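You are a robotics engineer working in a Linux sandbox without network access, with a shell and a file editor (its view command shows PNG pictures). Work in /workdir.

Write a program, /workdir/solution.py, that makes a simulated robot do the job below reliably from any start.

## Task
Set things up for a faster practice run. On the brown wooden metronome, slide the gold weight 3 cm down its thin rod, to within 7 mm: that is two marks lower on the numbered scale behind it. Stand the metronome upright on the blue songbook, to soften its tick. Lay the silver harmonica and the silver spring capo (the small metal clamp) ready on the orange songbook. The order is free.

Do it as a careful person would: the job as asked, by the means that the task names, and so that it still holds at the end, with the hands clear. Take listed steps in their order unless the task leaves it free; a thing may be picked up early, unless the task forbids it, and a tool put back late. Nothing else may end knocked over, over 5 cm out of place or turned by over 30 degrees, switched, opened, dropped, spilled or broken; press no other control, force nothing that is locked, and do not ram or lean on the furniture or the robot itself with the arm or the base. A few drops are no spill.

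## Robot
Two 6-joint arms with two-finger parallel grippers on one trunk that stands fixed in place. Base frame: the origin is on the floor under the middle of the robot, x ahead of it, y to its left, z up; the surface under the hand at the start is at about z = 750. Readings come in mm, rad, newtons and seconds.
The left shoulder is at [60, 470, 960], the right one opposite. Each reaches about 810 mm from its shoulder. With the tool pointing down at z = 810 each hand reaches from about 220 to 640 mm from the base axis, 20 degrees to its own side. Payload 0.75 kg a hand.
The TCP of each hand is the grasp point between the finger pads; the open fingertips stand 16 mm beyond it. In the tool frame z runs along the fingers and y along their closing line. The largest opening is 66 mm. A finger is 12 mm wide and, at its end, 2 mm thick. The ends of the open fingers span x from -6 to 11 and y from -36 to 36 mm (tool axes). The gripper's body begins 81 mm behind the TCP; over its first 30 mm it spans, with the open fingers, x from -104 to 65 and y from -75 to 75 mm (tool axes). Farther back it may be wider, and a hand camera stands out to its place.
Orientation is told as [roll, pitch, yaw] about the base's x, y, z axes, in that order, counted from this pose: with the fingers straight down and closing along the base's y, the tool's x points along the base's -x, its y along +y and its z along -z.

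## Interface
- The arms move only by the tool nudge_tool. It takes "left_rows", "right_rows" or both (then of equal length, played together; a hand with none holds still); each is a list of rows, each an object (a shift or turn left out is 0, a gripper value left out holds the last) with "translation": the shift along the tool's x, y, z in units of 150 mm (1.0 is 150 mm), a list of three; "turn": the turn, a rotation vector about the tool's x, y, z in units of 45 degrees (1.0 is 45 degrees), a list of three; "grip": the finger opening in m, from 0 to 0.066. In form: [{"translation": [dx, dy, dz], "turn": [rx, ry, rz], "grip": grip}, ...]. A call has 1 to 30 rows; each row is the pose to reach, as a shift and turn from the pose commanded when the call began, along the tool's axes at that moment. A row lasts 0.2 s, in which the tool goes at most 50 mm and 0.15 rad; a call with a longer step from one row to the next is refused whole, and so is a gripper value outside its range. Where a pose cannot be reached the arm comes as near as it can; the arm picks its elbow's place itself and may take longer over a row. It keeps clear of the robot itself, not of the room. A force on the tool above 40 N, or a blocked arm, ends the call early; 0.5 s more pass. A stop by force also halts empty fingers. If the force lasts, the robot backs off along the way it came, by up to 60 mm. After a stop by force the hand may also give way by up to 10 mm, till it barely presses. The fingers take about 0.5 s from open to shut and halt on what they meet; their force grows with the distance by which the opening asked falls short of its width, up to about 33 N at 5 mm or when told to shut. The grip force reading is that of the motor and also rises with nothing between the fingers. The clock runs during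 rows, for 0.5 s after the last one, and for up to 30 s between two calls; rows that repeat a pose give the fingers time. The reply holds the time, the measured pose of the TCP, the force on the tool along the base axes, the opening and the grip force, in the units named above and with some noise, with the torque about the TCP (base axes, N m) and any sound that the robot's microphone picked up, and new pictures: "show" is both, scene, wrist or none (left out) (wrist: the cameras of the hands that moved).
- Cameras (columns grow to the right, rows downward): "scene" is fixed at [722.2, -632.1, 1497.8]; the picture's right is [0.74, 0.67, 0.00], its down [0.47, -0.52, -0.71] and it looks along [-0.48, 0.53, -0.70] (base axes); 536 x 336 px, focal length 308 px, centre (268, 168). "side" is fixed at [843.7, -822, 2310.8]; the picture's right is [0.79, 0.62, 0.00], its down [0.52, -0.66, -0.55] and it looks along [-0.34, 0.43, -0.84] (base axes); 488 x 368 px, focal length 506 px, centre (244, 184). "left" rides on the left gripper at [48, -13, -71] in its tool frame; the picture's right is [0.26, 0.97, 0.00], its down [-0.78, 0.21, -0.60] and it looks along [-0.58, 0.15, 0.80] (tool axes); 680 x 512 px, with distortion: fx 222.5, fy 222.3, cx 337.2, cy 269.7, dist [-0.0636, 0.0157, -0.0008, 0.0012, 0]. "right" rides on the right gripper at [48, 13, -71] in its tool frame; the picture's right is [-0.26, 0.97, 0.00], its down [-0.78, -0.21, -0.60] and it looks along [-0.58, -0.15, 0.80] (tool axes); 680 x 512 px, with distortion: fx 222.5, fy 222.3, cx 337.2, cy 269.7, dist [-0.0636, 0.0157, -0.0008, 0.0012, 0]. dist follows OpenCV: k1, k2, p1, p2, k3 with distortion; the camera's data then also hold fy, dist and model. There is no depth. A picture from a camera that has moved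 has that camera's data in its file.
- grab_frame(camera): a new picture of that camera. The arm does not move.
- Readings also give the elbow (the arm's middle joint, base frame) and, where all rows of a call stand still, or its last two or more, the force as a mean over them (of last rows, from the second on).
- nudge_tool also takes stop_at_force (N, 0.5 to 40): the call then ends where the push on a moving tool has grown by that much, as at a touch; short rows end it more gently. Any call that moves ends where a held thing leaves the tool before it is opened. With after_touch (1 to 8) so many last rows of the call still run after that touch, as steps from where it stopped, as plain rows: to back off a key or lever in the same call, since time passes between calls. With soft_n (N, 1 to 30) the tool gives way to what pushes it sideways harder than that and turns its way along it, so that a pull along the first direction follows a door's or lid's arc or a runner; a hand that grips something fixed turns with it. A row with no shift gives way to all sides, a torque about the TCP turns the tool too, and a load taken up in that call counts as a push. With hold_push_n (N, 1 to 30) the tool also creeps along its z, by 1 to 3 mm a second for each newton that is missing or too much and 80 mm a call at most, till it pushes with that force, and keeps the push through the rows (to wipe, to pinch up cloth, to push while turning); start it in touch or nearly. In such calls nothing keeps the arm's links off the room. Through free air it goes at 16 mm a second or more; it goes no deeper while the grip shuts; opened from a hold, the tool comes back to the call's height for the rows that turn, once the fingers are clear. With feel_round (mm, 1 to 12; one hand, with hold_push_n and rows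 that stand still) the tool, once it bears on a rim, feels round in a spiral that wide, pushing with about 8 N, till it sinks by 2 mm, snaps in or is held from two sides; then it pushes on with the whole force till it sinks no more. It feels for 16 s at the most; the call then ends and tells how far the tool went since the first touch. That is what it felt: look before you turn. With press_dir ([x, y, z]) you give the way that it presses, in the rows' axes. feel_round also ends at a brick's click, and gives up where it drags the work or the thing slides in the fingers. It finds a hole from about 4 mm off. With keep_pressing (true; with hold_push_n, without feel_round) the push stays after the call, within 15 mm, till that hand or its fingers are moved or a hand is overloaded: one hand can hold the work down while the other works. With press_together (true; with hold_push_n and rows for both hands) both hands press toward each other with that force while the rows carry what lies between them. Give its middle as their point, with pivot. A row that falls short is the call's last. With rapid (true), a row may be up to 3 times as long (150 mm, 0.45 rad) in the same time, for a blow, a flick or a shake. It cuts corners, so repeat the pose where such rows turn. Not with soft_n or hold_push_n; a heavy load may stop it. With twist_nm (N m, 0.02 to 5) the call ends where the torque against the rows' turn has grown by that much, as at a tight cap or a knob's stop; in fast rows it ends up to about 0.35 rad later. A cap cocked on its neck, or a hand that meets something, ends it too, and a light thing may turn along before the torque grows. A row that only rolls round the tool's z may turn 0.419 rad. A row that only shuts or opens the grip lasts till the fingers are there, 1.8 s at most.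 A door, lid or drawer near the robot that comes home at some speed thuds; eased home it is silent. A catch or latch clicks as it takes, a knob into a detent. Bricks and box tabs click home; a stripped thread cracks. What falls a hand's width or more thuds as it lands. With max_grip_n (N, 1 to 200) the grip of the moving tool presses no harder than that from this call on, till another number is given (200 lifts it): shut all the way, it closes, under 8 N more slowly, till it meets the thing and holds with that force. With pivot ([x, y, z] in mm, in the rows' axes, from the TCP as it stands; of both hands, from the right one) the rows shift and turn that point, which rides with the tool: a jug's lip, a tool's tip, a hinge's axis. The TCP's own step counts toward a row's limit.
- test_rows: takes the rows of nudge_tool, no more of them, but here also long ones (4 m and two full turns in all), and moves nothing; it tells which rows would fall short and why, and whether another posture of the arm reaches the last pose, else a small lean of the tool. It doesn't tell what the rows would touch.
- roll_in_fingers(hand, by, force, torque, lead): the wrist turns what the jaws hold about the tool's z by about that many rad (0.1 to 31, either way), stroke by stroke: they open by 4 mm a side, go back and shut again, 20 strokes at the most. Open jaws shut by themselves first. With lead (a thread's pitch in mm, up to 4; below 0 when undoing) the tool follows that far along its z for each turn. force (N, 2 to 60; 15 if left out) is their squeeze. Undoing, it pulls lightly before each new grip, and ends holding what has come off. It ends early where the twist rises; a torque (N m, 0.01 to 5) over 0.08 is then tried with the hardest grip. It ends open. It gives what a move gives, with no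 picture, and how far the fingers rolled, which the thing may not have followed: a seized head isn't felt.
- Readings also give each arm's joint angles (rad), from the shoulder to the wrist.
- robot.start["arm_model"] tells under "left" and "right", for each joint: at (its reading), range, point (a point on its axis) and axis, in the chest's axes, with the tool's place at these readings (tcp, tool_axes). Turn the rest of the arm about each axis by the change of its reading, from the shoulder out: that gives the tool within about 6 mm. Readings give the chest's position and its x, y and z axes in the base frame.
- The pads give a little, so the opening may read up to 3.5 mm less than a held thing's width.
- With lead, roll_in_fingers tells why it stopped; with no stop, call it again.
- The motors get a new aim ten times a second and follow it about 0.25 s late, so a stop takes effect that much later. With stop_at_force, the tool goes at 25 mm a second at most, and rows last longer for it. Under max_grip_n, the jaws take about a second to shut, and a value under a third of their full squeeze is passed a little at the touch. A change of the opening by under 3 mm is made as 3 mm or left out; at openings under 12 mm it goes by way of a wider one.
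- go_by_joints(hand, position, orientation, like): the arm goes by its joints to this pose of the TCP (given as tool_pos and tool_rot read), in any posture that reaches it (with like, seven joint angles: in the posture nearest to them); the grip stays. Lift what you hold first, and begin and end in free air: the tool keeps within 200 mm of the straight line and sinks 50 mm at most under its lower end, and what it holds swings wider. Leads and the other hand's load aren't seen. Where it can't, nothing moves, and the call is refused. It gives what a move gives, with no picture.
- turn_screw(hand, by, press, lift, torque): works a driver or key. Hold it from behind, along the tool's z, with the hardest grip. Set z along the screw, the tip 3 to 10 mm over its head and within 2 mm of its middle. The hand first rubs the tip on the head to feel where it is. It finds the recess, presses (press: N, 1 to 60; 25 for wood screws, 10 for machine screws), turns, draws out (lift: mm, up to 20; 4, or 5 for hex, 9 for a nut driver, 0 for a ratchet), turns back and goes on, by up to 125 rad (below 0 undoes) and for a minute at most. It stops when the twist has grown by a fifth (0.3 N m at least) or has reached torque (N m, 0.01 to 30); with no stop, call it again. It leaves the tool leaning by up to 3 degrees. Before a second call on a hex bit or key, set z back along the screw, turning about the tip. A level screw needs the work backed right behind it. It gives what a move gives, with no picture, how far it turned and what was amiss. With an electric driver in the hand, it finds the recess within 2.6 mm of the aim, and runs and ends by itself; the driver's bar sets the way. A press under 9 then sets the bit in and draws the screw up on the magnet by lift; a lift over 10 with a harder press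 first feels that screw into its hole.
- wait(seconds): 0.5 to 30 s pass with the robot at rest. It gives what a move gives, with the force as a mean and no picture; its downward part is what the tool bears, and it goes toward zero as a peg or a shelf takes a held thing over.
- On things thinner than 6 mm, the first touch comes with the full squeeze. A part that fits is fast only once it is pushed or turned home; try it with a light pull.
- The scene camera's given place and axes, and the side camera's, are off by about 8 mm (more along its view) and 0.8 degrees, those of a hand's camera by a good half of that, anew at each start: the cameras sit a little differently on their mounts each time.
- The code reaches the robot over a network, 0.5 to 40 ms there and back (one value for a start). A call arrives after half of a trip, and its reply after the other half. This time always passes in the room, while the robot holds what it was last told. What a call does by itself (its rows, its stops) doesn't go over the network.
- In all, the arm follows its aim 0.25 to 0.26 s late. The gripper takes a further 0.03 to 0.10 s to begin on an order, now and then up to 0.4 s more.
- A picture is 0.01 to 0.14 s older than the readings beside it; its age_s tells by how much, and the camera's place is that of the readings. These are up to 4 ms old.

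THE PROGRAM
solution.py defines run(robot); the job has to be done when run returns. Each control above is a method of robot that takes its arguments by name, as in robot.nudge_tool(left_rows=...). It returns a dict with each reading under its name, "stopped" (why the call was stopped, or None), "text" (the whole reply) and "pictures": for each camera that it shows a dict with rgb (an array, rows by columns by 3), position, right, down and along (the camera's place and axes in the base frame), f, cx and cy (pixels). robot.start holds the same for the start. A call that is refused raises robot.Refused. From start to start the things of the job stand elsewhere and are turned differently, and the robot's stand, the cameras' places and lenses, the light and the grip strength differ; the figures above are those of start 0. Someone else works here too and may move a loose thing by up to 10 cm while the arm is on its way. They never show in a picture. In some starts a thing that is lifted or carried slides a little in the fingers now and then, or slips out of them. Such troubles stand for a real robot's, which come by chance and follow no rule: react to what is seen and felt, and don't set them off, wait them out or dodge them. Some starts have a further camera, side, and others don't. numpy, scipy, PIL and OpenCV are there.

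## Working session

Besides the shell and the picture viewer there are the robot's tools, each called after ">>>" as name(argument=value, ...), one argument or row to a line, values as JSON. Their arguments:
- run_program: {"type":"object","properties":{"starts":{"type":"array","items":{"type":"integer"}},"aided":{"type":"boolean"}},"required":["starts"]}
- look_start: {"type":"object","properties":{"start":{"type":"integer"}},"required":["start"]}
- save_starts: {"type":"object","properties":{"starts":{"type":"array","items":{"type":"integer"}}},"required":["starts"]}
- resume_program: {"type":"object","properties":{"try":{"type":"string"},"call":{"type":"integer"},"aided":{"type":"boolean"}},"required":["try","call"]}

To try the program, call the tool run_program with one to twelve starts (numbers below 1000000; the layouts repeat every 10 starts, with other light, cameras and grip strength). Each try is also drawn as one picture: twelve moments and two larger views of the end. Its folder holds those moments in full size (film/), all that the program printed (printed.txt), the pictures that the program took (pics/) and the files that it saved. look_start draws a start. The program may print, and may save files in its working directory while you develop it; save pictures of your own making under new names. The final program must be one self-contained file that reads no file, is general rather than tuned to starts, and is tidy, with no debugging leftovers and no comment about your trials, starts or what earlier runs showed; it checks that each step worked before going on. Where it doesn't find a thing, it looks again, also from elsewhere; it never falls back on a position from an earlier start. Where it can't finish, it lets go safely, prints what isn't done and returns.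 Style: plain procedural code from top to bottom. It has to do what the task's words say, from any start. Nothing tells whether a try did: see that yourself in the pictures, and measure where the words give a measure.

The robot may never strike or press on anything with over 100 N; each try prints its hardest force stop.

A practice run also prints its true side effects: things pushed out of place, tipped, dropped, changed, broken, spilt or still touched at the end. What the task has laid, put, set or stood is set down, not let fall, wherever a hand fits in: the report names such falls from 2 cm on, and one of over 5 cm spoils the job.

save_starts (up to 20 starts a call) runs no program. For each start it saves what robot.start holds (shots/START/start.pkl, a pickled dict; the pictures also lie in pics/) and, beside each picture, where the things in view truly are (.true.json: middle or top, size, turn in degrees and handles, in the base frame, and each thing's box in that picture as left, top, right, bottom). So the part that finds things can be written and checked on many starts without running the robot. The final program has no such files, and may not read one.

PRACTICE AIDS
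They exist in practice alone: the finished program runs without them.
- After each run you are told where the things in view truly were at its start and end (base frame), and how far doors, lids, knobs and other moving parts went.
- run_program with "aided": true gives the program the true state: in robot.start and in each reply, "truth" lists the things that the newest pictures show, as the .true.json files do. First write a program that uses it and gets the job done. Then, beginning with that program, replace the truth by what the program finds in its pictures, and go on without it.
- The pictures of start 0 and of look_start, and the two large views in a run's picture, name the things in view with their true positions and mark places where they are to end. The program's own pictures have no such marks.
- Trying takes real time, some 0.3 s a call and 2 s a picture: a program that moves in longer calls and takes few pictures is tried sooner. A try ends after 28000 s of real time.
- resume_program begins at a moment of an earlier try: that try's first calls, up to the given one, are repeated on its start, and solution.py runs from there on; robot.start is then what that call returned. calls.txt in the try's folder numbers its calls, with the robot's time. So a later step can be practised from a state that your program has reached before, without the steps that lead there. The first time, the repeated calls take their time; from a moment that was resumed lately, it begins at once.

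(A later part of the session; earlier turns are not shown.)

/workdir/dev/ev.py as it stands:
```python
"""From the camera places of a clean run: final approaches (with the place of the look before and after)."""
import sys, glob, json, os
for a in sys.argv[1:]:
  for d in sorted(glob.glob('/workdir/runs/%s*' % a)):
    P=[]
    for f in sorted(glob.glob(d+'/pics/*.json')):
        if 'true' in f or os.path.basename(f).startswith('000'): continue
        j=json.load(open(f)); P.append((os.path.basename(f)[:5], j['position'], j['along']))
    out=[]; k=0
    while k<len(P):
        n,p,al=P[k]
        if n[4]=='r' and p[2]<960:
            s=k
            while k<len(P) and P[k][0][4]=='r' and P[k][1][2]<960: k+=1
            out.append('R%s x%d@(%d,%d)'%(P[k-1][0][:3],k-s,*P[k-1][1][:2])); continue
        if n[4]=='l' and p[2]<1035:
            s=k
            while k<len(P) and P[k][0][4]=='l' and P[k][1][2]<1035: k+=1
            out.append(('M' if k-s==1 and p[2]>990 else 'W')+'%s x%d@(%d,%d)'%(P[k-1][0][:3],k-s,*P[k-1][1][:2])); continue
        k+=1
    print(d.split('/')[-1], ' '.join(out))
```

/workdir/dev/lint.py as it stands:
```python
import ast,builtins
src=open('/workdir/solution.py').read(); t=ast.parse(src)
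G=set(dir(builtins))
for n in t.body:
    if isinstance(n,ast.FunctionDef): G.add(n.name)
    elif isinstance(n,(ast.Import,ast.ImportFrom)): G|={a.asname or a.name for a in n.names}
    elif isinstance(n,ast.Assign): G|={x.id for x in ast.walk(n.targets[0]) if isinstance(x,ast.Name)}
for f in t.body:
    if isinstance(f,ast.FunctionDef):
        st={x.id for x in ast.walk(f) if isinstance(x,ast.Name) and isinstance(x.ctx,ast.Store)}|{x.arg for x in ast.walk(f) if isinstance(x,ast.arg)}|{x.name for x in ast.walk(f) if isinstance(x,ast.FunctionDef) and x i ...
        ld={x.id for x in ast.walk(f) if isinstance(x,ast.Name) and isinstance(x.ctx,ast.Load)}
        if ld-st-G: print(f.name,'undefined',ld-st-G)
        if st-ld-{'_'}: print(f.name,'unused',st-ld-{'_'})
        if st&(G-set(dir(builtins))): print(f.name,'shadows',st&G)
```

>>> run_program(
  starts=[31040,32151,33262,34373,35484,36595,37606,38717,39828,40939],
  aided=false,
)

```text
start 31040: the program ran to its end; ended at 399 s after 190 calls; force stops 0; side effects: none; picture: runs/022_start31040/film.png
truly, at the start (base frame, mm): harmonica middle [469.0, -384.0, 760.0], turned 39.0 degrees; songbook middle [440.0, -120.0, 756.0], turned -90.0 degrees; metronome weight middle [329.0, 340.0, 893.0], slid to -0.0 (shut -45.0, open 15.0); metronome middle [356.0, 350.0, 861.0], turned -69.0 degrees; songbook middle [453.0, 66.0, 756.0], turned -83.0 degrees; ukulele capo middle [344.0, -355.0, 755.0], turned -165.0 degrees; metronome winding key middle [388.0, 287.0, 800.0], turned to 0.0 degrees (shut 0.0, open 2880.0); metronome pendulum middle [329.0, 340.0, 779.0], turned to 0.0 degrees (shut -32.0, open 32.0); capo lever middle [319.0, -368.0, 755.0], turned to 0.0 degrees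 (shut 0.0, open -24.0); spruce ukulele middle [690.0, -89.0, 787.0], turned 180.0 degrees
truly, at the end (base frame, mm): harmonica middle [481.0, -121.0, 772.0], turned 90.0 degrees; songbook middle [439.0, -121.0, 756.0], turned -90.0 degrees; metronome weight middle [444.0, 96.0, 874.0], slid to -30.1 (shut -45.0, open 15.0); metronome middle [451.0, 68.0, 873.0], turned -165.0 degrees; songbook middle [453.0, 66.0, 756.0], turned -83.0 degrees; ukulele capo middle [403.0, -106.0, 767.0], turned -90.0 degrees; capo lever middle [409.0, -133.0, 767.0], turned to 0.0 degrees (shut 0.0, open -24.0)
truly, parts that move: metronome weight slides from -45 (shut) to 15 (open) mm: -0 at the start, -30.1 to 0.2 on the way, -30.1 at the end; metronome winding key turns from 0 (shut) to 2880 (open) degrees: 0 at the start, 0 to 0 on the way, 0 at the end; metronome pendulum turns from -32 (shut) to 32 (open) degrees: 0 at the start, -0.7 to 0.1 on the way, -0 at the end; capo lever turns from 0 (shut) to -24 (open) degrees: 0 at the start, 0 to 0 on the way, 0 at the end; spruce ukulele a string slides from 0 (shut) to 3 (open) mm: 0 at the start, 0 to 0 on the way, 0 at the end; spruce ukulele e string slides from 0 (shut) to 3 (open) mm: 0 at the start, 0 to 0 on the way, 0 at the end; spruce ukulele c string slides from 0 (shut) to 3 (open) mm: 0 at the start, 0 to 0 on the way, 0 at the end; spruce ukulele g string slides from 0 (shut) to 3 (open) mm: 0 at the start, 0 to 0 on the way, 0 at the end
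Done.

start 32151: the program ran to its end; ended at 414 s after 192 calls; force stops 0; side effects: none; picture: runs/022_start32151/film.png
truly, at the start (base frame, mm): harmonica middle [471.0, -329.0, 760.0], turned 64.0 degrees; songbook middle [403.0, -155.0, 756.0], turned 94.0 degrees; metronome weight middle [357.0, 247.0, 893.0], slid to -0.0 (shut -45.0, open 15.0); metronome middle [386.0, 251.0, 861.0], turned -81.0 degrees; songbook middle [450.0, 80.0, 756.0], turned -90.0 degrees; ukulele capo middle [353.0, -376.0, 755.0], turned -65.0 degrees; metronome winding key middle [405.0, 184.0, 800.0], turned to 0.0 degrees (shut 0.0, open 2880.0); metronome pendulum middle [357.0, 247.0, 779.0], turned to -0.0 degrees (shut -32.0, open 32.0); capo lever middle [370.0, -398.0, 755.0], turned to 0.0 degrees (shut 0.0, open -24.0); spruce ukulele a string middle [673.0, -97.0, 816.0], slid to 0.0 (shut 0.0, open 3.0); spruce ukulele e string middle [684.0, -97.0, 816.0], slid to 0.0 (shut 0.0, open 3.0); spruce ukulele c string middle [695.0, -97.0, 816.0], slid to 0.0 (shut 0.0, open 3.0); spruce ukulele a string tuning peg middle [648.0, -327.0, 774.0], turned to 0.0 degrees (shut 0.0, open 360.0); spruce ukulele g string middle [706.0, -97.0, 816.0], slid to 0.0 (shut 0.0, open 3.0); spruce ukulele e string tuning peg middle [648.0, -361.0, 765.0], turned to 0.0 degrees (shut 0.0, open 360.0); spruce ukulele middle [690.0, -89.0, 787.0], turned 180.0 degrees
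truly, at the end (base frame, mm): harmonica middle [445.0, -153.0, 772.0], turned 94.0 degrees; songbook middle [403.0, -155.0, 756.0], turned 94.0 degrees; metronome weight middle [421.0, 81.0, 873.0], slid to -31.3 (shut -45.0, open 15.0); metronome middle [451.0, 80.0, 873.0], turned -90.0 degrees; songbook middle [450.0, 80.0, 756.0], turned -90.0 degrees; ukulele capo middle [365.0, -140.0, 767.0], turned -88.0 degrees; capo lever middle [372.0, -167.0, 767.0], turned to 0.0 degrees (shut 0.0, open -24.0)
truly, parts that move: metronome weight slides from -45 (shut) to 15 (open) mm: -0 at the start, -31.3 to -0 on the way, -31.3 at the end; metronome winding key turns from 0 (shut) to 2880 (open) degrees: 0 at the start, 0 to 0 on the way, 0 at the end; metronome pendulum turns from -32 (shut) to 32 (open) degrees: -0 at the start, -0.8 to 0.9 on the way, -0.5 at the end; capo lever turns from 0 (shut) to -24 (open) degrees: 0 at the start, 0 to 0 on the way, 0 at the end; spruce ukulele a string slides from 0 (shut) to 3 (open) mm: 0 at the start, 0 to 0 on the way, 0 at the end; spruce ukulele e string slides from 0 (shut) to 3 (open) mm: 0 at the start, 0 to 0 on the way, 0 at the end; spruce ukulele c string slides from 0 (shut) to 3 (open) mm: 0 at the start, 0 to 0 on the way, 0 at the end; spruce ukulele a string tuning peg turns from 0 (shut) to 360 (open) degrees: 0 at the start, 0 to 0 on the way, 0 at the end
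Done.

start 33262: the program ran to its end; ended at 390 s after 186 calls; force stops 0; side effects: none; picture: runs/022_start33262/film.png
truly, at the start (base frame, mm): harmonica middle [543.0, -265.0, 760.0], turned -127.0 degrees; songbook middle [455.0, -120.0, 756.0], turned 87.0 degrees; metronome weight middle [486.0, 396.0, 893.0], slid to -0.0 (shut -45.0, open 15.0); metronome middle [457.0, 391.0, 861.0], turned 99.0 degrees; songbook middle [502.0, 129.0, 756.0], turned 101.0 degrees; ukulele capo middle [384.0, -279.0, 755.0], turned 101.0 degrees; capo lever middle [372.0, -253.0, 755.0], turned to 0.0 degrees (shut 0.0, open -24.0); metronome winding key middle [438.0, 459.0, 800.0], turned to 0.0 degrees (shut 0.0, open 2880.0); metronome pendulum middle [486.0, 396.0, 779.0], turned to -0.0 degrees (shut -32.0, open 32.0); spruce ukulele a string middle [723.0, -97.0, 816.0], slid to 0.0 (shut 0.0, open 3.0); spruce ukulele e string middle [734.0, -97.0, 816.0], slid to 0.0 (shut 0.0, open 3.0)
truly, at the end (base frame, mm): harmonica middle [496.0, -119.0, 772.0], turned -93.0 degrees; songbook middle [455.0, -120.0, 756.0], turned 87.0 degrees; metronome weight middle [499.0, 160.0, 873.0], slid to -31.9 (shut -45.0, open 15.0); metronome middle [503.0, 131.0, 873.0], turned -169.0 degrees; songbook middle [502.0, 129.0, 756.0], turned 101.0 degrees; ukulele capo middle [414.0, -129.0, 767.0], turned 87.0 degrees
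truly, parts that move: metronome weight slides from -45 (shut) to 15 (open) mm: -0 at the start, -31.9 to -0 on the way, -31.9 at the end; capo lever turns from 0 (shut) to -24 (open) degrees: 0 at the start, 0 to 0 on the way, 0 at the end; metronome winding key turns from 0 (shut) to 2880 (open) degrees: 0 at the start, 0 to 0 on the way, 0 at the end; metronome pendulum turns from -32 (shut) to 32 (open) degrees: -0 at the start, -1 to 2.3 on the way, -1 at the end; spruce ukulele a string slides from 0 (shut) to 3 (open) mm: 0 at the start, 0 to 0 on the way, 0 at the end; spruce ukulele e string slides from 0 (shut) to 3 (open) mm: 0 at the start, 0 to 0 on the way, 0 at the end; spruce ukulele c string slides from 0 (shut) to 3 (open) mm: 0 at the start, 0 to 0 on the way, 0 at the end; spruce ukulele g string slides from 0 (shut) to 3 (open) mm: 0 at the start, 0 to 0 on the way, 0 at the end
Done.

start 34373: the program ran to its end; ended at 421 s after 197 calls; force stops 0; side effects: none; picture: runs/022_start34373/film.png
truly, at the start (base frame, mm): harmonica middle [395.0, -390.0, 760.0], turned 94.0 degrees; songbook middle [356.0, -142.0, 756.0], turned -99.0 degrees; metronome weight middle [358.0, 307.0, 893.0], slid to -0.0 (shut -45.0, open 15.0); metronome middle [330.0, 299.0, 861.0], turned 106.0 degrees; songbook middle [384.0, 42.0, 756.0], turned -91.0 degrees; ukulele capo middle [304.0, -424.0, 755.0], turned 54.0 degrees; metronome pendulum middle [358.0, 307.0, 779.0], turned to -0.0 degrees (shut -32.0, open 32.0); metronome winding key middle [303.0, 364.0, 800.0], turned to 0.0 degrees (shut 0.0, open 2880.0); spruce ukulele a string middle [623.0, -147.0, 816.0], slid to 0.0 (shut 0.0, open 3.0); capo lever middle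 [314.0, -398.0, 755.0], turned to 0.0 degrees (shut 0.0, open -24.0); spruce ukulele e string middle [634.0, -147.0, 816.0], slid to 0.0 (shut 0.0, open 3.0); spruce ukulele c string middle [645.0, -147.0, 816.0], slid to 0.0 (shut 0.0, open 3.0); spruce ukulele g string middle [656.0, -147.0, 816.0], slid to 0.0 (shut 0.0, open 3.0); spruce ukulele middle [640.0, -139.0, 787.0], turned 180.0 degrees; spruce ukulele a string tuning peg middle [598.0, -377.0, 774.0], turned to 0.0 degrees (shut 0.0, open 360.0); instrument cleaner spray trigger middle [644.0, 510.0, 930.0], turned to -0.0 degrees (shut 0.0, open 20.0)
truly, at the end (base frame, mm): harmonica middle [390.0, -150.0, 772.0], turned 81.0 degrees; songbook middle [352.0, -142.0, 756.0], turned -99.0 degrees; metronome weight middle [383.0, 72.0, 876.0], slid to -28.8 (shut -45.0, open 15.0); metronome middle [383.0, 43.0, 873.0], turned 179.0 degrees; songbook middle [384.0, 42.0, 756.0], turned -91.0 degrees; ukulele capo middle [306.0, -154.0, 767.0], turned 78.0 degrees; instrument cleaner spray middle [650.0, 480.0, 862.0], turned -78.0 degrees; spruce ukulele a string tuning peg middle [598.0, -377.0, 774.0], turned to 0.0 degrees (shut 0.0, open 360.0); spruce ukulele e string tuning peg middle [598.0, -411.0, 765.0], turned to 0.0 degrees (shut 0.0, open 360.0); capo lever middle [305.0, -126.0, 767.0], turned to 0.0 degrees (shut 0.0, open -24.0)
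truly, parts that move: metronome weight slides from -45 (shut) to 15 (open) mm: -0 at the start, -28.8 to -0 on the way, -28.8 at the end; metronome pendulum turns from -32 (shut) to 32 (open) degrees: -0 at the start, -0.1 to 0.6 on the way, -0.1 at the end; metronome winding key turns from 0 (shut) to 2880 (open) degrees: 0 at the start, 0 to 0 on the way, 0 at the end; spruce ukulele a string slides from 0 (shut) to 3 (open) mm: 0 at the start, 0 to 0 on the way, 0 at the end; capo lever turns from 0 (shut) to -24 (open) degrees: 0 at the start, 0 to 0 on the way, 0 at the end; spruce ukulele e string slides from 0 (shut) to 3 (open) mm: 0 at the start, 0 to 0 on the way, 0 at the end; spruce ukulele c string slides from 0 (shut) to 3 (open) mm: 0 at the start, 0 to 0 on the way, 0 at the end; spruce ukulele g string slides from 0 (shut) to 3 (open) mm: 0 at the start, 0 to 0 on the way, 0 at the end
Done.

start 35484: the program ran to its end; ended at 407 s after 188 calls; force stops 0; side effects: none; picture: runs/022_start35484/film.png
truly, at the start (base frame, mm): harmonica middle [450.0, -316.0, 760.0], turned 41.0 degrees; songbook middle [404.0, -139.0, 756.0], turned 91.0 degrees; metronome weight middle [334.0, 259.0, 893.0], slid to -0.0 (shut -45.0, open 15.0); metronome middle [363.0, 262.0, 861.0], turned -85.0 degrees; songbook middle [331.0, 77.0, 756.0], turned 87.0 degrees; ukulele capo middle [307.0, -337.0, 755.0], turned -150.0 degrees; metronome winding key middle [377.0, 193.0, 800.0], turned to 0.0 degrees (shut 0.0, open 2880.0); metronome pendulum middle [334.0, 259.0, 779.0], turned to -0.0 degrees (shut -32.0, open 32.0); capo lever middle [287.0, -356.0, 755.0], turned to 0.0 degrees (shut 0.0, open -24.0); spruce ukulele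 a string middle [623.0, -97.0, 816.0], slid to 0.0 (shut 0.0, open 3.0); spruce ukulele e string middle [634.0, -97.0, 816.0], slid to 0.0 (shut 0.0, open 3.0); spruce ukulele middle [640.0, -89.0, 787.0], turned 180.0 degrees; spruce ukulele c string middle [645.0, -97.0, 816.0], slid to 0.0 (shut 0.0, open 3.0); spruce ukulele g string middle [656.0, -97.0, 816.0], slid to 0.0 (shut 0.0, open 3.0); spruce ukulele a string tuning peg middle [598.0, -327.0, 774.0], turned to 0.0 degrees (shut 0.0, open 360.0); spruce ukulele e string tuning peg middle [598.0, -361.0, 765.0], turned to 0.0 degrees (shut 0.0, open 360.0)
truly, at the end (base frame, mm): harmonica middle [444.0, -137.0, 772.0], turned 91.0 degrees; songbook middle [405.0, -139.0, 756.0], turned 91.0 degrees; metronome weight middle [301.0, 78.0, 876.0], slid to -28.3 (shut -45.0, open 15.0); metronome middle [330.0, 77.0, 873.0], turned -92.0 degrees; songbook middle [331.0, 77.0, 756.0], turned 87.0 degrees; ukulele capo middle [368.0, -121.0, 767.0], turned -92.0 degrees; instrument cleaner spray trigger middle [644.0, 560.0, 930.0], turned to -0.0 degrees (shut 0.0, open 20.0); instrument cleaner spray middle [650.0, 530.0, 862.0], turned -78.0 degrees; capo lever middle [373.0, -149.0, 767.0], turned to 0.0 degrees (shut 0.0, open -24.0); spruce ukulele e string tuning peg middle [598.0, -361.0, 765.0], turned to 0.0 degrees (shut 0.0, open 360.0); spruce ukulele a string tuning peg middle [598.0, -327.0, 774.0], turned to 0.0 degrees (shut 0.0, open 360.0)
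truly, parts that move: metronome weight slides from -45 (shut) to 15 (open) mm: -0 at the start, -28.3 to -0 on the way, -28.3 at the end; metronome winding key turns from 0 (shut) to 2880 (open) degrees: 0 at the start, 0 to 0 on the way, 0 at the end; metronome pendulum turns from -32 (shut) to 32 (open) degrees: -0 at the start, -0 to 0.2 on the way, 0.1 at the end; capo lever turns from 0 (shut) to -24 (open) degrees: 0 at the start, 0 to 0 on the way, 0 at the end; spruce ukulele a string slides from 0 (shut) to 3 (open) mm: 0 at the start, 0 to 0 on the way, 0 at the end; spruce ukulele e string slides from 0 (shut) to 3 (open) mm: 0 at the start, 0 to 0 on the way, 0 at the end; spruce ukulele c string slides from 0 (shut) to 3 (open) mm: 0 at the start, 0 to 0 on the way, 0 at the end; spruce ukulele g string slides from 0 (shut) to 3 (open) mm: 0 at the start, 0 to 0 on the way, 0 at the end
Done.

start 36595: the program ran to its end; ended at 371 s after 177 calls; force stops 0; side effects: none; picture: runs/022_start36595/film.png
truly, at the start (base frame, mm): harmonica middle [448.0, -348.0, 760.0], turned -160.0 degrees; songbook middle [390.0, -76.0, 756.0], turned -105.0 degrees; metronome weight middle [477.0, 408.0, 893.0], slid to -0.0 (shut -45.0, open 15.0); metronome middle [506.0, 409.0, 861.0], turned -88.0 degrees; songbook middle [406.0, 114.0, 756.0], turned 90.0 degrees; ukulele capo middle [417.0, -249.0, 755.0], turned 37.0 degrees; metronome winding key middle [517.0, 339.0, 800.0], turned to 0.0 degrees (shut 0.0, open 2880.0); metronome pendulum middle [477.0, 408.0, 779.0], turned to -0.0 degrees (shut -32.0, open 32.0); capo lever middle [435.0, -228.0, 755.0], turned to 0.0 degrees (shut 0.0, open -24.0)
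truly, at the end (base frame, mm): harmonica middle [433.0, -90.0, 772.0], turned -105.0 degrees; songbook middle [394.0, -77.0, 756.0], turned -105.0 degrees; metronome weight middle [376.0, 113.0, 874.0], slid to -31.0 (shut -45.0, open 15.0); metronome middle [405.0, 113.0, 873.0], turned -90.0 degrees; songbook middle [406.0, 114.0, 756.0], turned 90.0 degrees; ukulele capo middle [347.0, -84.0, 767.0], turned 72.0 degrees; metronome pendulum middle [376.0, 113.0, 791.0], turned to 0.1 degrees (shut -32.0, open 32.0)
truly, parts that move: metronome weight slides from -45 (shut) to 15 (open) mm: -0 at the start, -31 to -0 on the way, -31 at the end; metronome winding key turns from 0 (shut) to 2880 (open) degrees: 0 at the start, 0 to 0 on the way, 0 at the end; metronome pendulum turns from -32 (shut) to 32 (open) degrees: -0 at the start, -1.5 to 0.1 on the way, 0.1 at the end; capo lever turns from 0 (shut) to -24 (open) degrees: 0 at the start, 0 to 0 on the way, 0 at the end; spruce ukulele a string slides from 0 (shut) to 3 (open) mm: 0 at the start, 0 to 0 on the way, 0 at the end; spruce ukulele e string slides from 0 (shut) to 3 (open) mm: 0 at the start, 0 to 0 on the way, 0 at the end; spruce ukulele c string slides from 0 (shut) to 3 (open) mm: 0 at the start, 0 to 0 on the way, 0 at the end; spruce ukulele g string slides from 0 (shut) to 3 (open) mm: 0 at the start, 0 to 0 on the way, 0 at the end
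Done.

start 37606: the program ran to its end; ended at 369 s after 179 calls; force stops 0; side effects: none; picture: runs/022_start37606/film.png
truly, at the start (base frame, mm): harmonica middle [474.0, -321.0, 760.0], turned -60.0 degrees; songbook middle [355.0, -156.0, 756.0], turned -95.0 degrees; metronome weight middle [446.0, 277.0, 893.0], slid to -0.0 (shut -45.0, open 15.0); metronome middle [475.0, 277.0, 861.0], turned -90.0 degrees; songbook middle [411.0, 63.0, 756.0], turned 98.0 degrees; ukulele capo middle [336.0, -420.0, 755.0], turned 39.0 degrees; metronome winding key middle [483.0, 207.0, 800.0], turned to 0.0 degrees (shut 0.0, open 2880.0); metronome pendulum middle [446.0, 277.0, 779.0], turned to -0.0 degrees (shut -32.0, open 32.0); spruce ukulele a string middle [623.0, -147.0, 816.0], slid to 0.0 (shut 0.0, open 3.0); spruce ukulele e string middle [634.0, -147.0, 816.0], slid to 0.0 (shut 0.0, open 3.0); spruce ukulele c string middle [645.0, -147.0, 816.0], slid to 0.0 (shut 0.0, open 3.0); capo lever middle [353.0, -398.0, 755.0], turned to 0.0 degrees (shut 0.0, open -24.0); spruce ukulele g string middle [656.0, -147.0, 816.0], slid to 0.0 (shut 0.0, open 3.0); spruce ukulele middle [640.0, -139.0, 787.0], turned 180.0 degrees; spruce ukulele a string tuning peg middle [598.0, -377.0, 774.0], turned to 0.0 degrees (shut 0.0, open 360.0)
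truly, at the end (base frame, mm): harmonica middle [311.0, -152.0, 772.0], turned -96.0 degrees; songbook middle [350.0, -156.0, 756.0], turned -95.0 degrees; metronome weight middle [382.0, 58.0, 876.0], slid to -28.4 (shut -45.0, open 15.0); metronome middle [411.0, 62.0, 873.0], turned -82.0 degrees; songbook middle [411.0, 63.0, 756.0], turned 98.0 degrees; ukulele capo middle [388.0, -175.0, 767.0], turned 83.0 degrees; spruce ukulele a string tuning peg middle [598.0, -377.0, 774.0], turned to 0.0 degrees (shut 0.0, open 360.0); spruce ukulele e string tuning peg middle [598.0, -411.0, 765.0], turned to 0.0 degrees (shut 0.0, open 360.0); instrument cleaner spray middle [650.0, 480.0, 862.0], turned -78.0 degrees; capo lever middle [385.0, -147.0, 767.0], turned to 0.0 degrees (shut 0.0, open -24.0)
truly, parts that move: metronome weight slides from -45 (shut) to 15 (open) mm: -0 at the start, -28.4 to 0.1 on the way, -28.4 at the end; metronome winding key turns from 0 (shut) to 2880 (open) degrees: 0 at the start, 0 to 0 on the way, 0 at the end; metronome pendulum turns from -32 (shut) to 32 (open) degrees: -0 at the start, -1.4 to 0.9 on the way, 0 at the end; spruce ukulele a string slides from 0 (shut) to 3 (open) mm: 0 at the start, 0 to 0 on the way, 0 at the end; spruce ukulele e string slides from 0 (shut) to 3 (open) mm: 0 at the start, 0 to 0 on the way, 0 at the end; spruce ukulele c string slides from 0 (shut) to 3 (open) mm: 0 at the start, 0 to 0 on the way, 0 at the end; capo lever turns from 0 (shut) to -24 (open) degrees: 0 at the start, 0 to 0 on the way, 0 at the end; spruce ukulele g string slides from 0 (shut) to 3 (open) mm: 0 at the start, 0 to 0 on the way, 0 at the end
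Done.

start 38717: the program ran to its end; ended at 370 s after 179 calls; force stops 0; side effects: none; picture: runs/022_start38717/film.png
truly, at the start (base frame, mm): harmonica middle [364.0, -372.0, 760.0], turned 38.0 degrees; songbook middle [440.0, -120.0, 756.0], turned -90.0 degrees; metronome weight middle [426.0, 314.0, 893.0], slid to -0.0 (shut -45.0, open 15.0); metronome middle [451.0, 300.0, 861.0], turned -121.0 degrees; songbook middle [397.0, 87.0, 756.0], turned 115.0 degrees; ukulele capo middle [346.0, -270.0, 755.0], turned -80.0 degrees; capo lever middle [357.0, -296.0, 755.0], turned to 0.0 degrees (shut 0.0, open -24.0); metronome winding key middle [423.0, 235.0, 800.0], turned to 0.0 degrees (shut 0.0, open 2880.0); spruce ukulele a string middle [673.0, -97.0, 816.0], slid to 0.0 (shut 0.0, open 3.0); spruce ukulele e string middle [684.0, -97.0, 816.0], slid to 0.0 (shut 0.0, open 3.0); spruce ukulele c string middle [695.0, -97.0, 816.0], slid to 0.0 (shut 0.0, open 3.0); metronome pendulum middle [426.0, 314.0, 779.0], turned to -0.0 degrees (shut -32.0, open 32.0); spruce ukulele g string middle [706.0, -97.0, 816.0], slid to 0.0 (shut 0.0, open 3.0); spruce ukulele middle [690.0, -89.0, 787.0], turned 180.0 degrees; spruce ukulele a string tuning peg middle [648.0, -327.0, 774.0], turned to 0.0 degrees (shut 0.0, open 360.0)
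truly, at the end (base frame, mm): harmonica middle [477.0, -122.0, 772.0], turned 89.0 degrees; songbook middle [436.0, -120.0, 756.0], turned -90.0 degrees; metronome weight middle [371.0, 73.0, 874.0], slid to -30.6 (shut -45.0, open 15.0); metronome middle [397.0, 87.0, 873.0], turned -65.0 degrees; songbook middle [397.0, 87.0, 756.0], turned 115.0 degrees; ukulele capo middle [402.0, -101.0, 767.0], turned -94.0 degrees; instrument cleaner spray trigger middle [694.0, 560.0, 930.0], turned to -0.0 degrees (shut 0.0, open 20.0); capo lever middle [407.0, -129.0, 767.0], turned to 0.0 degrees (shut 0.0, open -24.0)
truly, parts that move: metronome weight slides from -45 (shut) to 15 (open) mm: -0 at the start, -30.6 to -0 on the way, -30.6 at the end; capo lever turns from 0 (shut) to -24 (open) degrees: 0 at the start, 0 to 0 on the way, 0 at the end; metronome winding key turns from 0 (shut) to 2880 (open) degrees: 0 at the start, 0 to 0 on the way, 0 at the end; spruce ukulele a string slides from 0 (shut) to 3 (open) mm: 0 at the start, 0 to 0 on the way, 0 at the end; spruce ukulele e string slides from 0 (shut) to 3 (open) mm: 0 at the start, 0 to 0 on the way, 0 at the end; spruce ukulele c string slides from 0 (shut) to 3 (open) mm: 0 at the start, 0 to 0 on the way, 0 at the end; metronome pendulum turns from -32 (shut) to 32 (open) degrees: -0 at the start, -3.4 to 0.7 on the way, 0.7 at the end; spruce ukulele g string slides from 0 (shut) to 3 (open) mm: 0 at the start, 0 to 0 on the way, 0 at the end
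Done.

start 39828: the program ran to its end; ended at 377 s after 178 calls; force stops 0; side effects: none; picture: runs/022_start39828/film.png
truly, at the start (base frame, mm): harmonica middle [445.0, -248.0, 760.0], turned 112.0 degrees; songbook middle [351.0, -100.0, 756.0], turned 88.0 degrees; metronome weight middle [326.0, 367.0, 893.0], slid to -0.0 (shut -45.0, open 15.0); metronome middle [355.0, 366.0, 861.0], turned -91.0 degrees; songbook middle [352.0, 108.0, 756.0], turned -80.0 degrees; ukulele capo middle [321.0, -281.0, 755.0], turned -78.0 degrees; metronome winding key middle [362.0, 296.0, 800.0], turned to 0.0 degrees (shut 0.0, open 2880.0); metronome pendulum middle [326.0, 367.0, 779.0], turned to -0.0 degrees (shut -32.0, open 32.0); spruce ukulele a string middle [623.0, -47.0, 816.0], slid to 0.0 (shut 0.0, open 3.0); spruce ukulele e string middle [634.0, -47.0, 816.0], slid to 0.0 (shut 0.0, open 3.0); capo lever middle [334.0, -307.0, 755.0], turned to 0.0 degrees (shut 0.0, open -24.0); spruce ukulele c string middle [645.0, -47.0, 816.0], slid to 0.0 (shut 0.0, open 3.0); spruce ukulele g string middle [656.0, -47.0, 816.0], slid to 0.0 (shut 0.0, open 3.0); spruce ukulele middle [640.0, -39.0, 787.0], turned 180.0 degrees; spruce ukulele a string tuning peg middle [598.0, -277.0, 774.0], turned to 0.0 degrees (shut 0.0, open 360.0); spruce ukulele e string tuning peg middle [598.0, -311.0, 765.0], turned to 0.0 degrees (shut 0.0, open 360.0)
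truly, at the end (base frame, mm): harmonica middle [392.0, -102.0, 772.0], turned 88.0 degrees; songbook middle [351.0, -100.0, 756.0], turned 88.0 degrees; metronome weight middle [327.0, 105.0, 874.0], slid to -30.3 (shut -45.0, open 15.0); metronome middle [356.0, 109.0, 873.0], turned -80.0 degrees; songbook middle [352.0, 108.0, 756.0], turned -80.0 degrees; ukulele capo middle [316.0, -74.0, 767.0], turned -97.0 degrees; metronome pendulum middle [327.0, 104.0, 791.0], turned to -0.2 degrees (shut -32.0, open 32.0); spruce ukulele e string tuning peg middle [598.0, -311.0, 765.0], turned to 0.0 degrees (shut 0.0, open 360.0); instrument cleaner spray middle [650.0, 580.0, 862.0], turned -78.0 degrees; spruce ukulele a string tuning peg middle [598.0, -277.0, 774.0], turned to 0.0 degrees (shut 0.0, open 360.0)
truly, parts that move: metronome weight slides from -45 (shut) to 15 (open) mm: -0 at the start, -30.3 to -0 on the way, -30.3 at the end; metronome winding key turns from 0 (shut) to 2880 (open) degrees: 0 at the start, 0 to 0 on the way, 0 at the end; metronome pendulum turns from -32 (shut) to 32 (open) degrees: -0 at the start, -1.9 to 1.1 on the way, -0.2 at the end; spruce ukulele a string slides from 0 (shut) to 3 (open) mm: 0 at the start, 0 to 0 on the way, 0 at the end; spruce ukulele e string slides from 0 (shut) to 3 (open) mm: 0 at the start, 0 to 0 on the way, 0 at the end; capo lever turns from 0 (shut) to -24 (open) degrees: 0 at the start, 0 to 0 on the way, 0 at the end; spruce ukulele c string slides from 0 (shut) to 3 (open) mm: 0 at the start, 0 to 0 on the way, 0 at the end; spruce ukulele g string slides from 0 (shut) to 3 (open) mm: 0 at the start, 0 to 0 on the way, 0 at the end
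Done.

start 40939: the program ran to its end; ended at 375 s after 183 calls; force stops 0; side effects: none; picture: runs/022_start40939/film.png
truly, at the start (base frame, mm): harmonica middle [401.0, -328.0, 760.0], turned 89.0 degrees; songbook middle [466.0, -142.0, 756.0], turned 4.0 degrees; metronome weight middle [369.0, 336.0, 893.0], slid to -0.0 (shut -45.0, open 15.0); metronome middle [397.0, 328.0, 861.0], turned -106.0 degrees; songbook middle [464.0, 69.0, 756.0], turned -83.0 degrees; ukulele capo middle [331.0, -356.0, 755.0], turned -77.0 degrees; metronome winding key middle [386.0, 258.0, 800.0], turned to 0.0 degrees (shut 0.0, open 2880.0); metronome pendulum middle [369.0, 336.0, 779.0], turned to -0.0 degrees (shut -32.0, open 32.0); capo lever middle [343.0, -382.0, 755.0], turned to 0.0 degrees (shut 0.0, open -24.0)
truly, at the end (base frame, mm): harmonica middle [464.0, -102.0, 772.0], turned -176.0 degrees; songbook middle [466.0, -144.0, 756.0], turned 4.0 degrees; metronome weight middle [458.0, 97.0, 873.0], slid to -31.3 (shut -45.0, open 15.0); metronome middle [465.0, 69.0, 873.0], turned -165.0 degrees; songbook middle [464.0, 69.0, 756.0], turned -83.0 degrees; ukulele capo middle [451.0, -181.0, 767.0], turned 1.0 degrees; capo lever middle [478.0, -174.0, 767.0], turned to 0.0 degrees (shut 0.0, open -24.0)
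truly, parts that move: metronome weight slides from -45 (shut) to 15 (open) mm: -0 at the start, -31.3 to -0 on the way, -31.3 at the end; metronome winding key turns from 0 (shut) to 2880 (open) degrees: 0 at the start, 0 to 0 on the way, 0 at the end; metronome pendulum turns from -32 (shut) to 32 (open) degrees: -0 at the start, -0.9 to 1.1 on the way, -0.8 at the end; capo lever turns from 0 (shut) to -24 (open) degrees: 0 at the start, 0 to 0 on the way, 0 at the end; spruce ukulele a string slides from 0 (shut) to 3 (open) mm: 0 at the start, 0 to 0 on the way, 0 at the end; spruce ukulele e string slides from 0 (shut) to 3 (open) mm: 0 at the start, 0 to 0 on the way, 0 at the end; spruce ukulele c string slides from 0 (shut) to 3 (open) mm: 0 at the start, 0 to 0 on the way, 0 at the end; spruce ukulele g string slides from 0 (shut) to 3 (open) mm: 0 at the start, 0 to 0 on the way, 0 at the end
Done.
```

```bash
cd /workdir/dev; python3 ev.py 022; cmp ../solution.py ../runs/022_start40939/solution.py && cmp ../solution.py v3_final.py && echo "solution.py is the tried file"; python3 lint.py; grep -n "open(\|truth\|pickle" ../solution.py
```

```text
022_start31040 R052 x3@(301,-373) R089 x3@(512,-369) M164 x1@(302,315) W211 x5@(389,214)
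022_start32151 R051 x3@(377,-416) R084 x2@(441,-363) R103 x3@(574,-226) M179 x1@(411,258) W215 x5@(288,65)
022_start33262 R053 x3@(370,-236) R087 x3@(580,-236) M162 x1@(437,371) W206 x5@(457,287)
022_start34373 R060 x3@(262,-419) R093 x3@(383,-427) M177 x1@(292,273) W220 x5@(371,208)
022_start35484 R060 x3@(268,-365) R094 x3@(408,-336) M173 x1@(404,277) W212 x5@(163,67)
022_start36595 R054 x3@(367,-254) R089 x3@(402,-355) M161 x1@(462,394) W198 x5@(247,108)
022_start37606 R054 x3@(279,-421) R088 x3@(482,-366) M157 x1@(414,266) W200 x5@(254,30)
022_start38717 R055 x3@(373,-228) R089 x3@(406,-359) M160 x1@(408,315) W200 x5@(253,8)
022_start39828 R055 x3@(340,-230) R091 x3@(446,-292) M161 x1@(309,361) W199 x5@(200,83)
022_start40939 R050 x3@(349,-305) R084 x3@(408,-282) M155 x1@(334,329) W201 x5@(407,223)
solution.py is the tried file
```

View /workdir/runs/022_start34373/film.png

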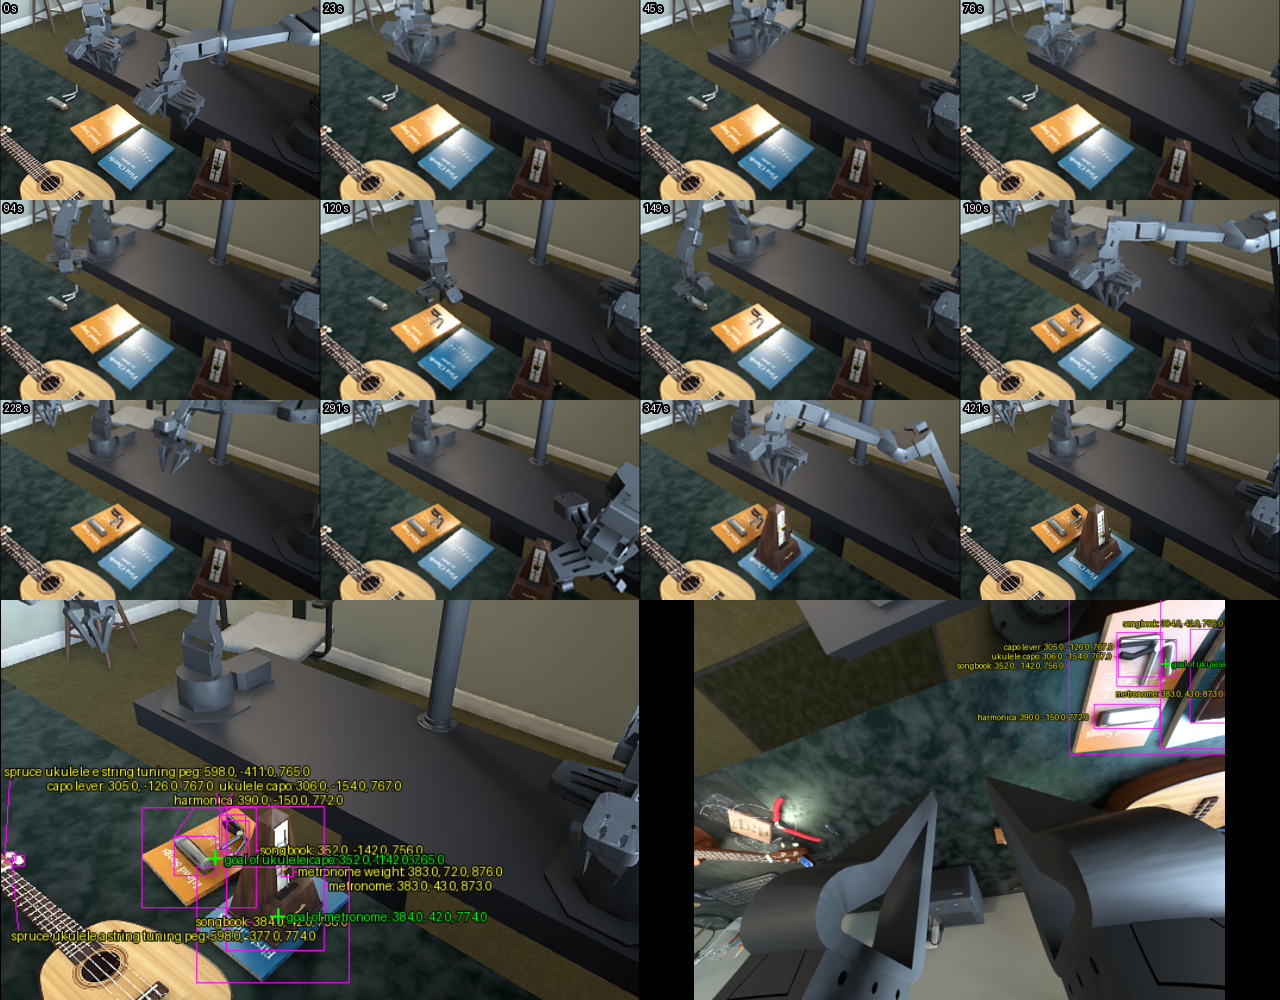

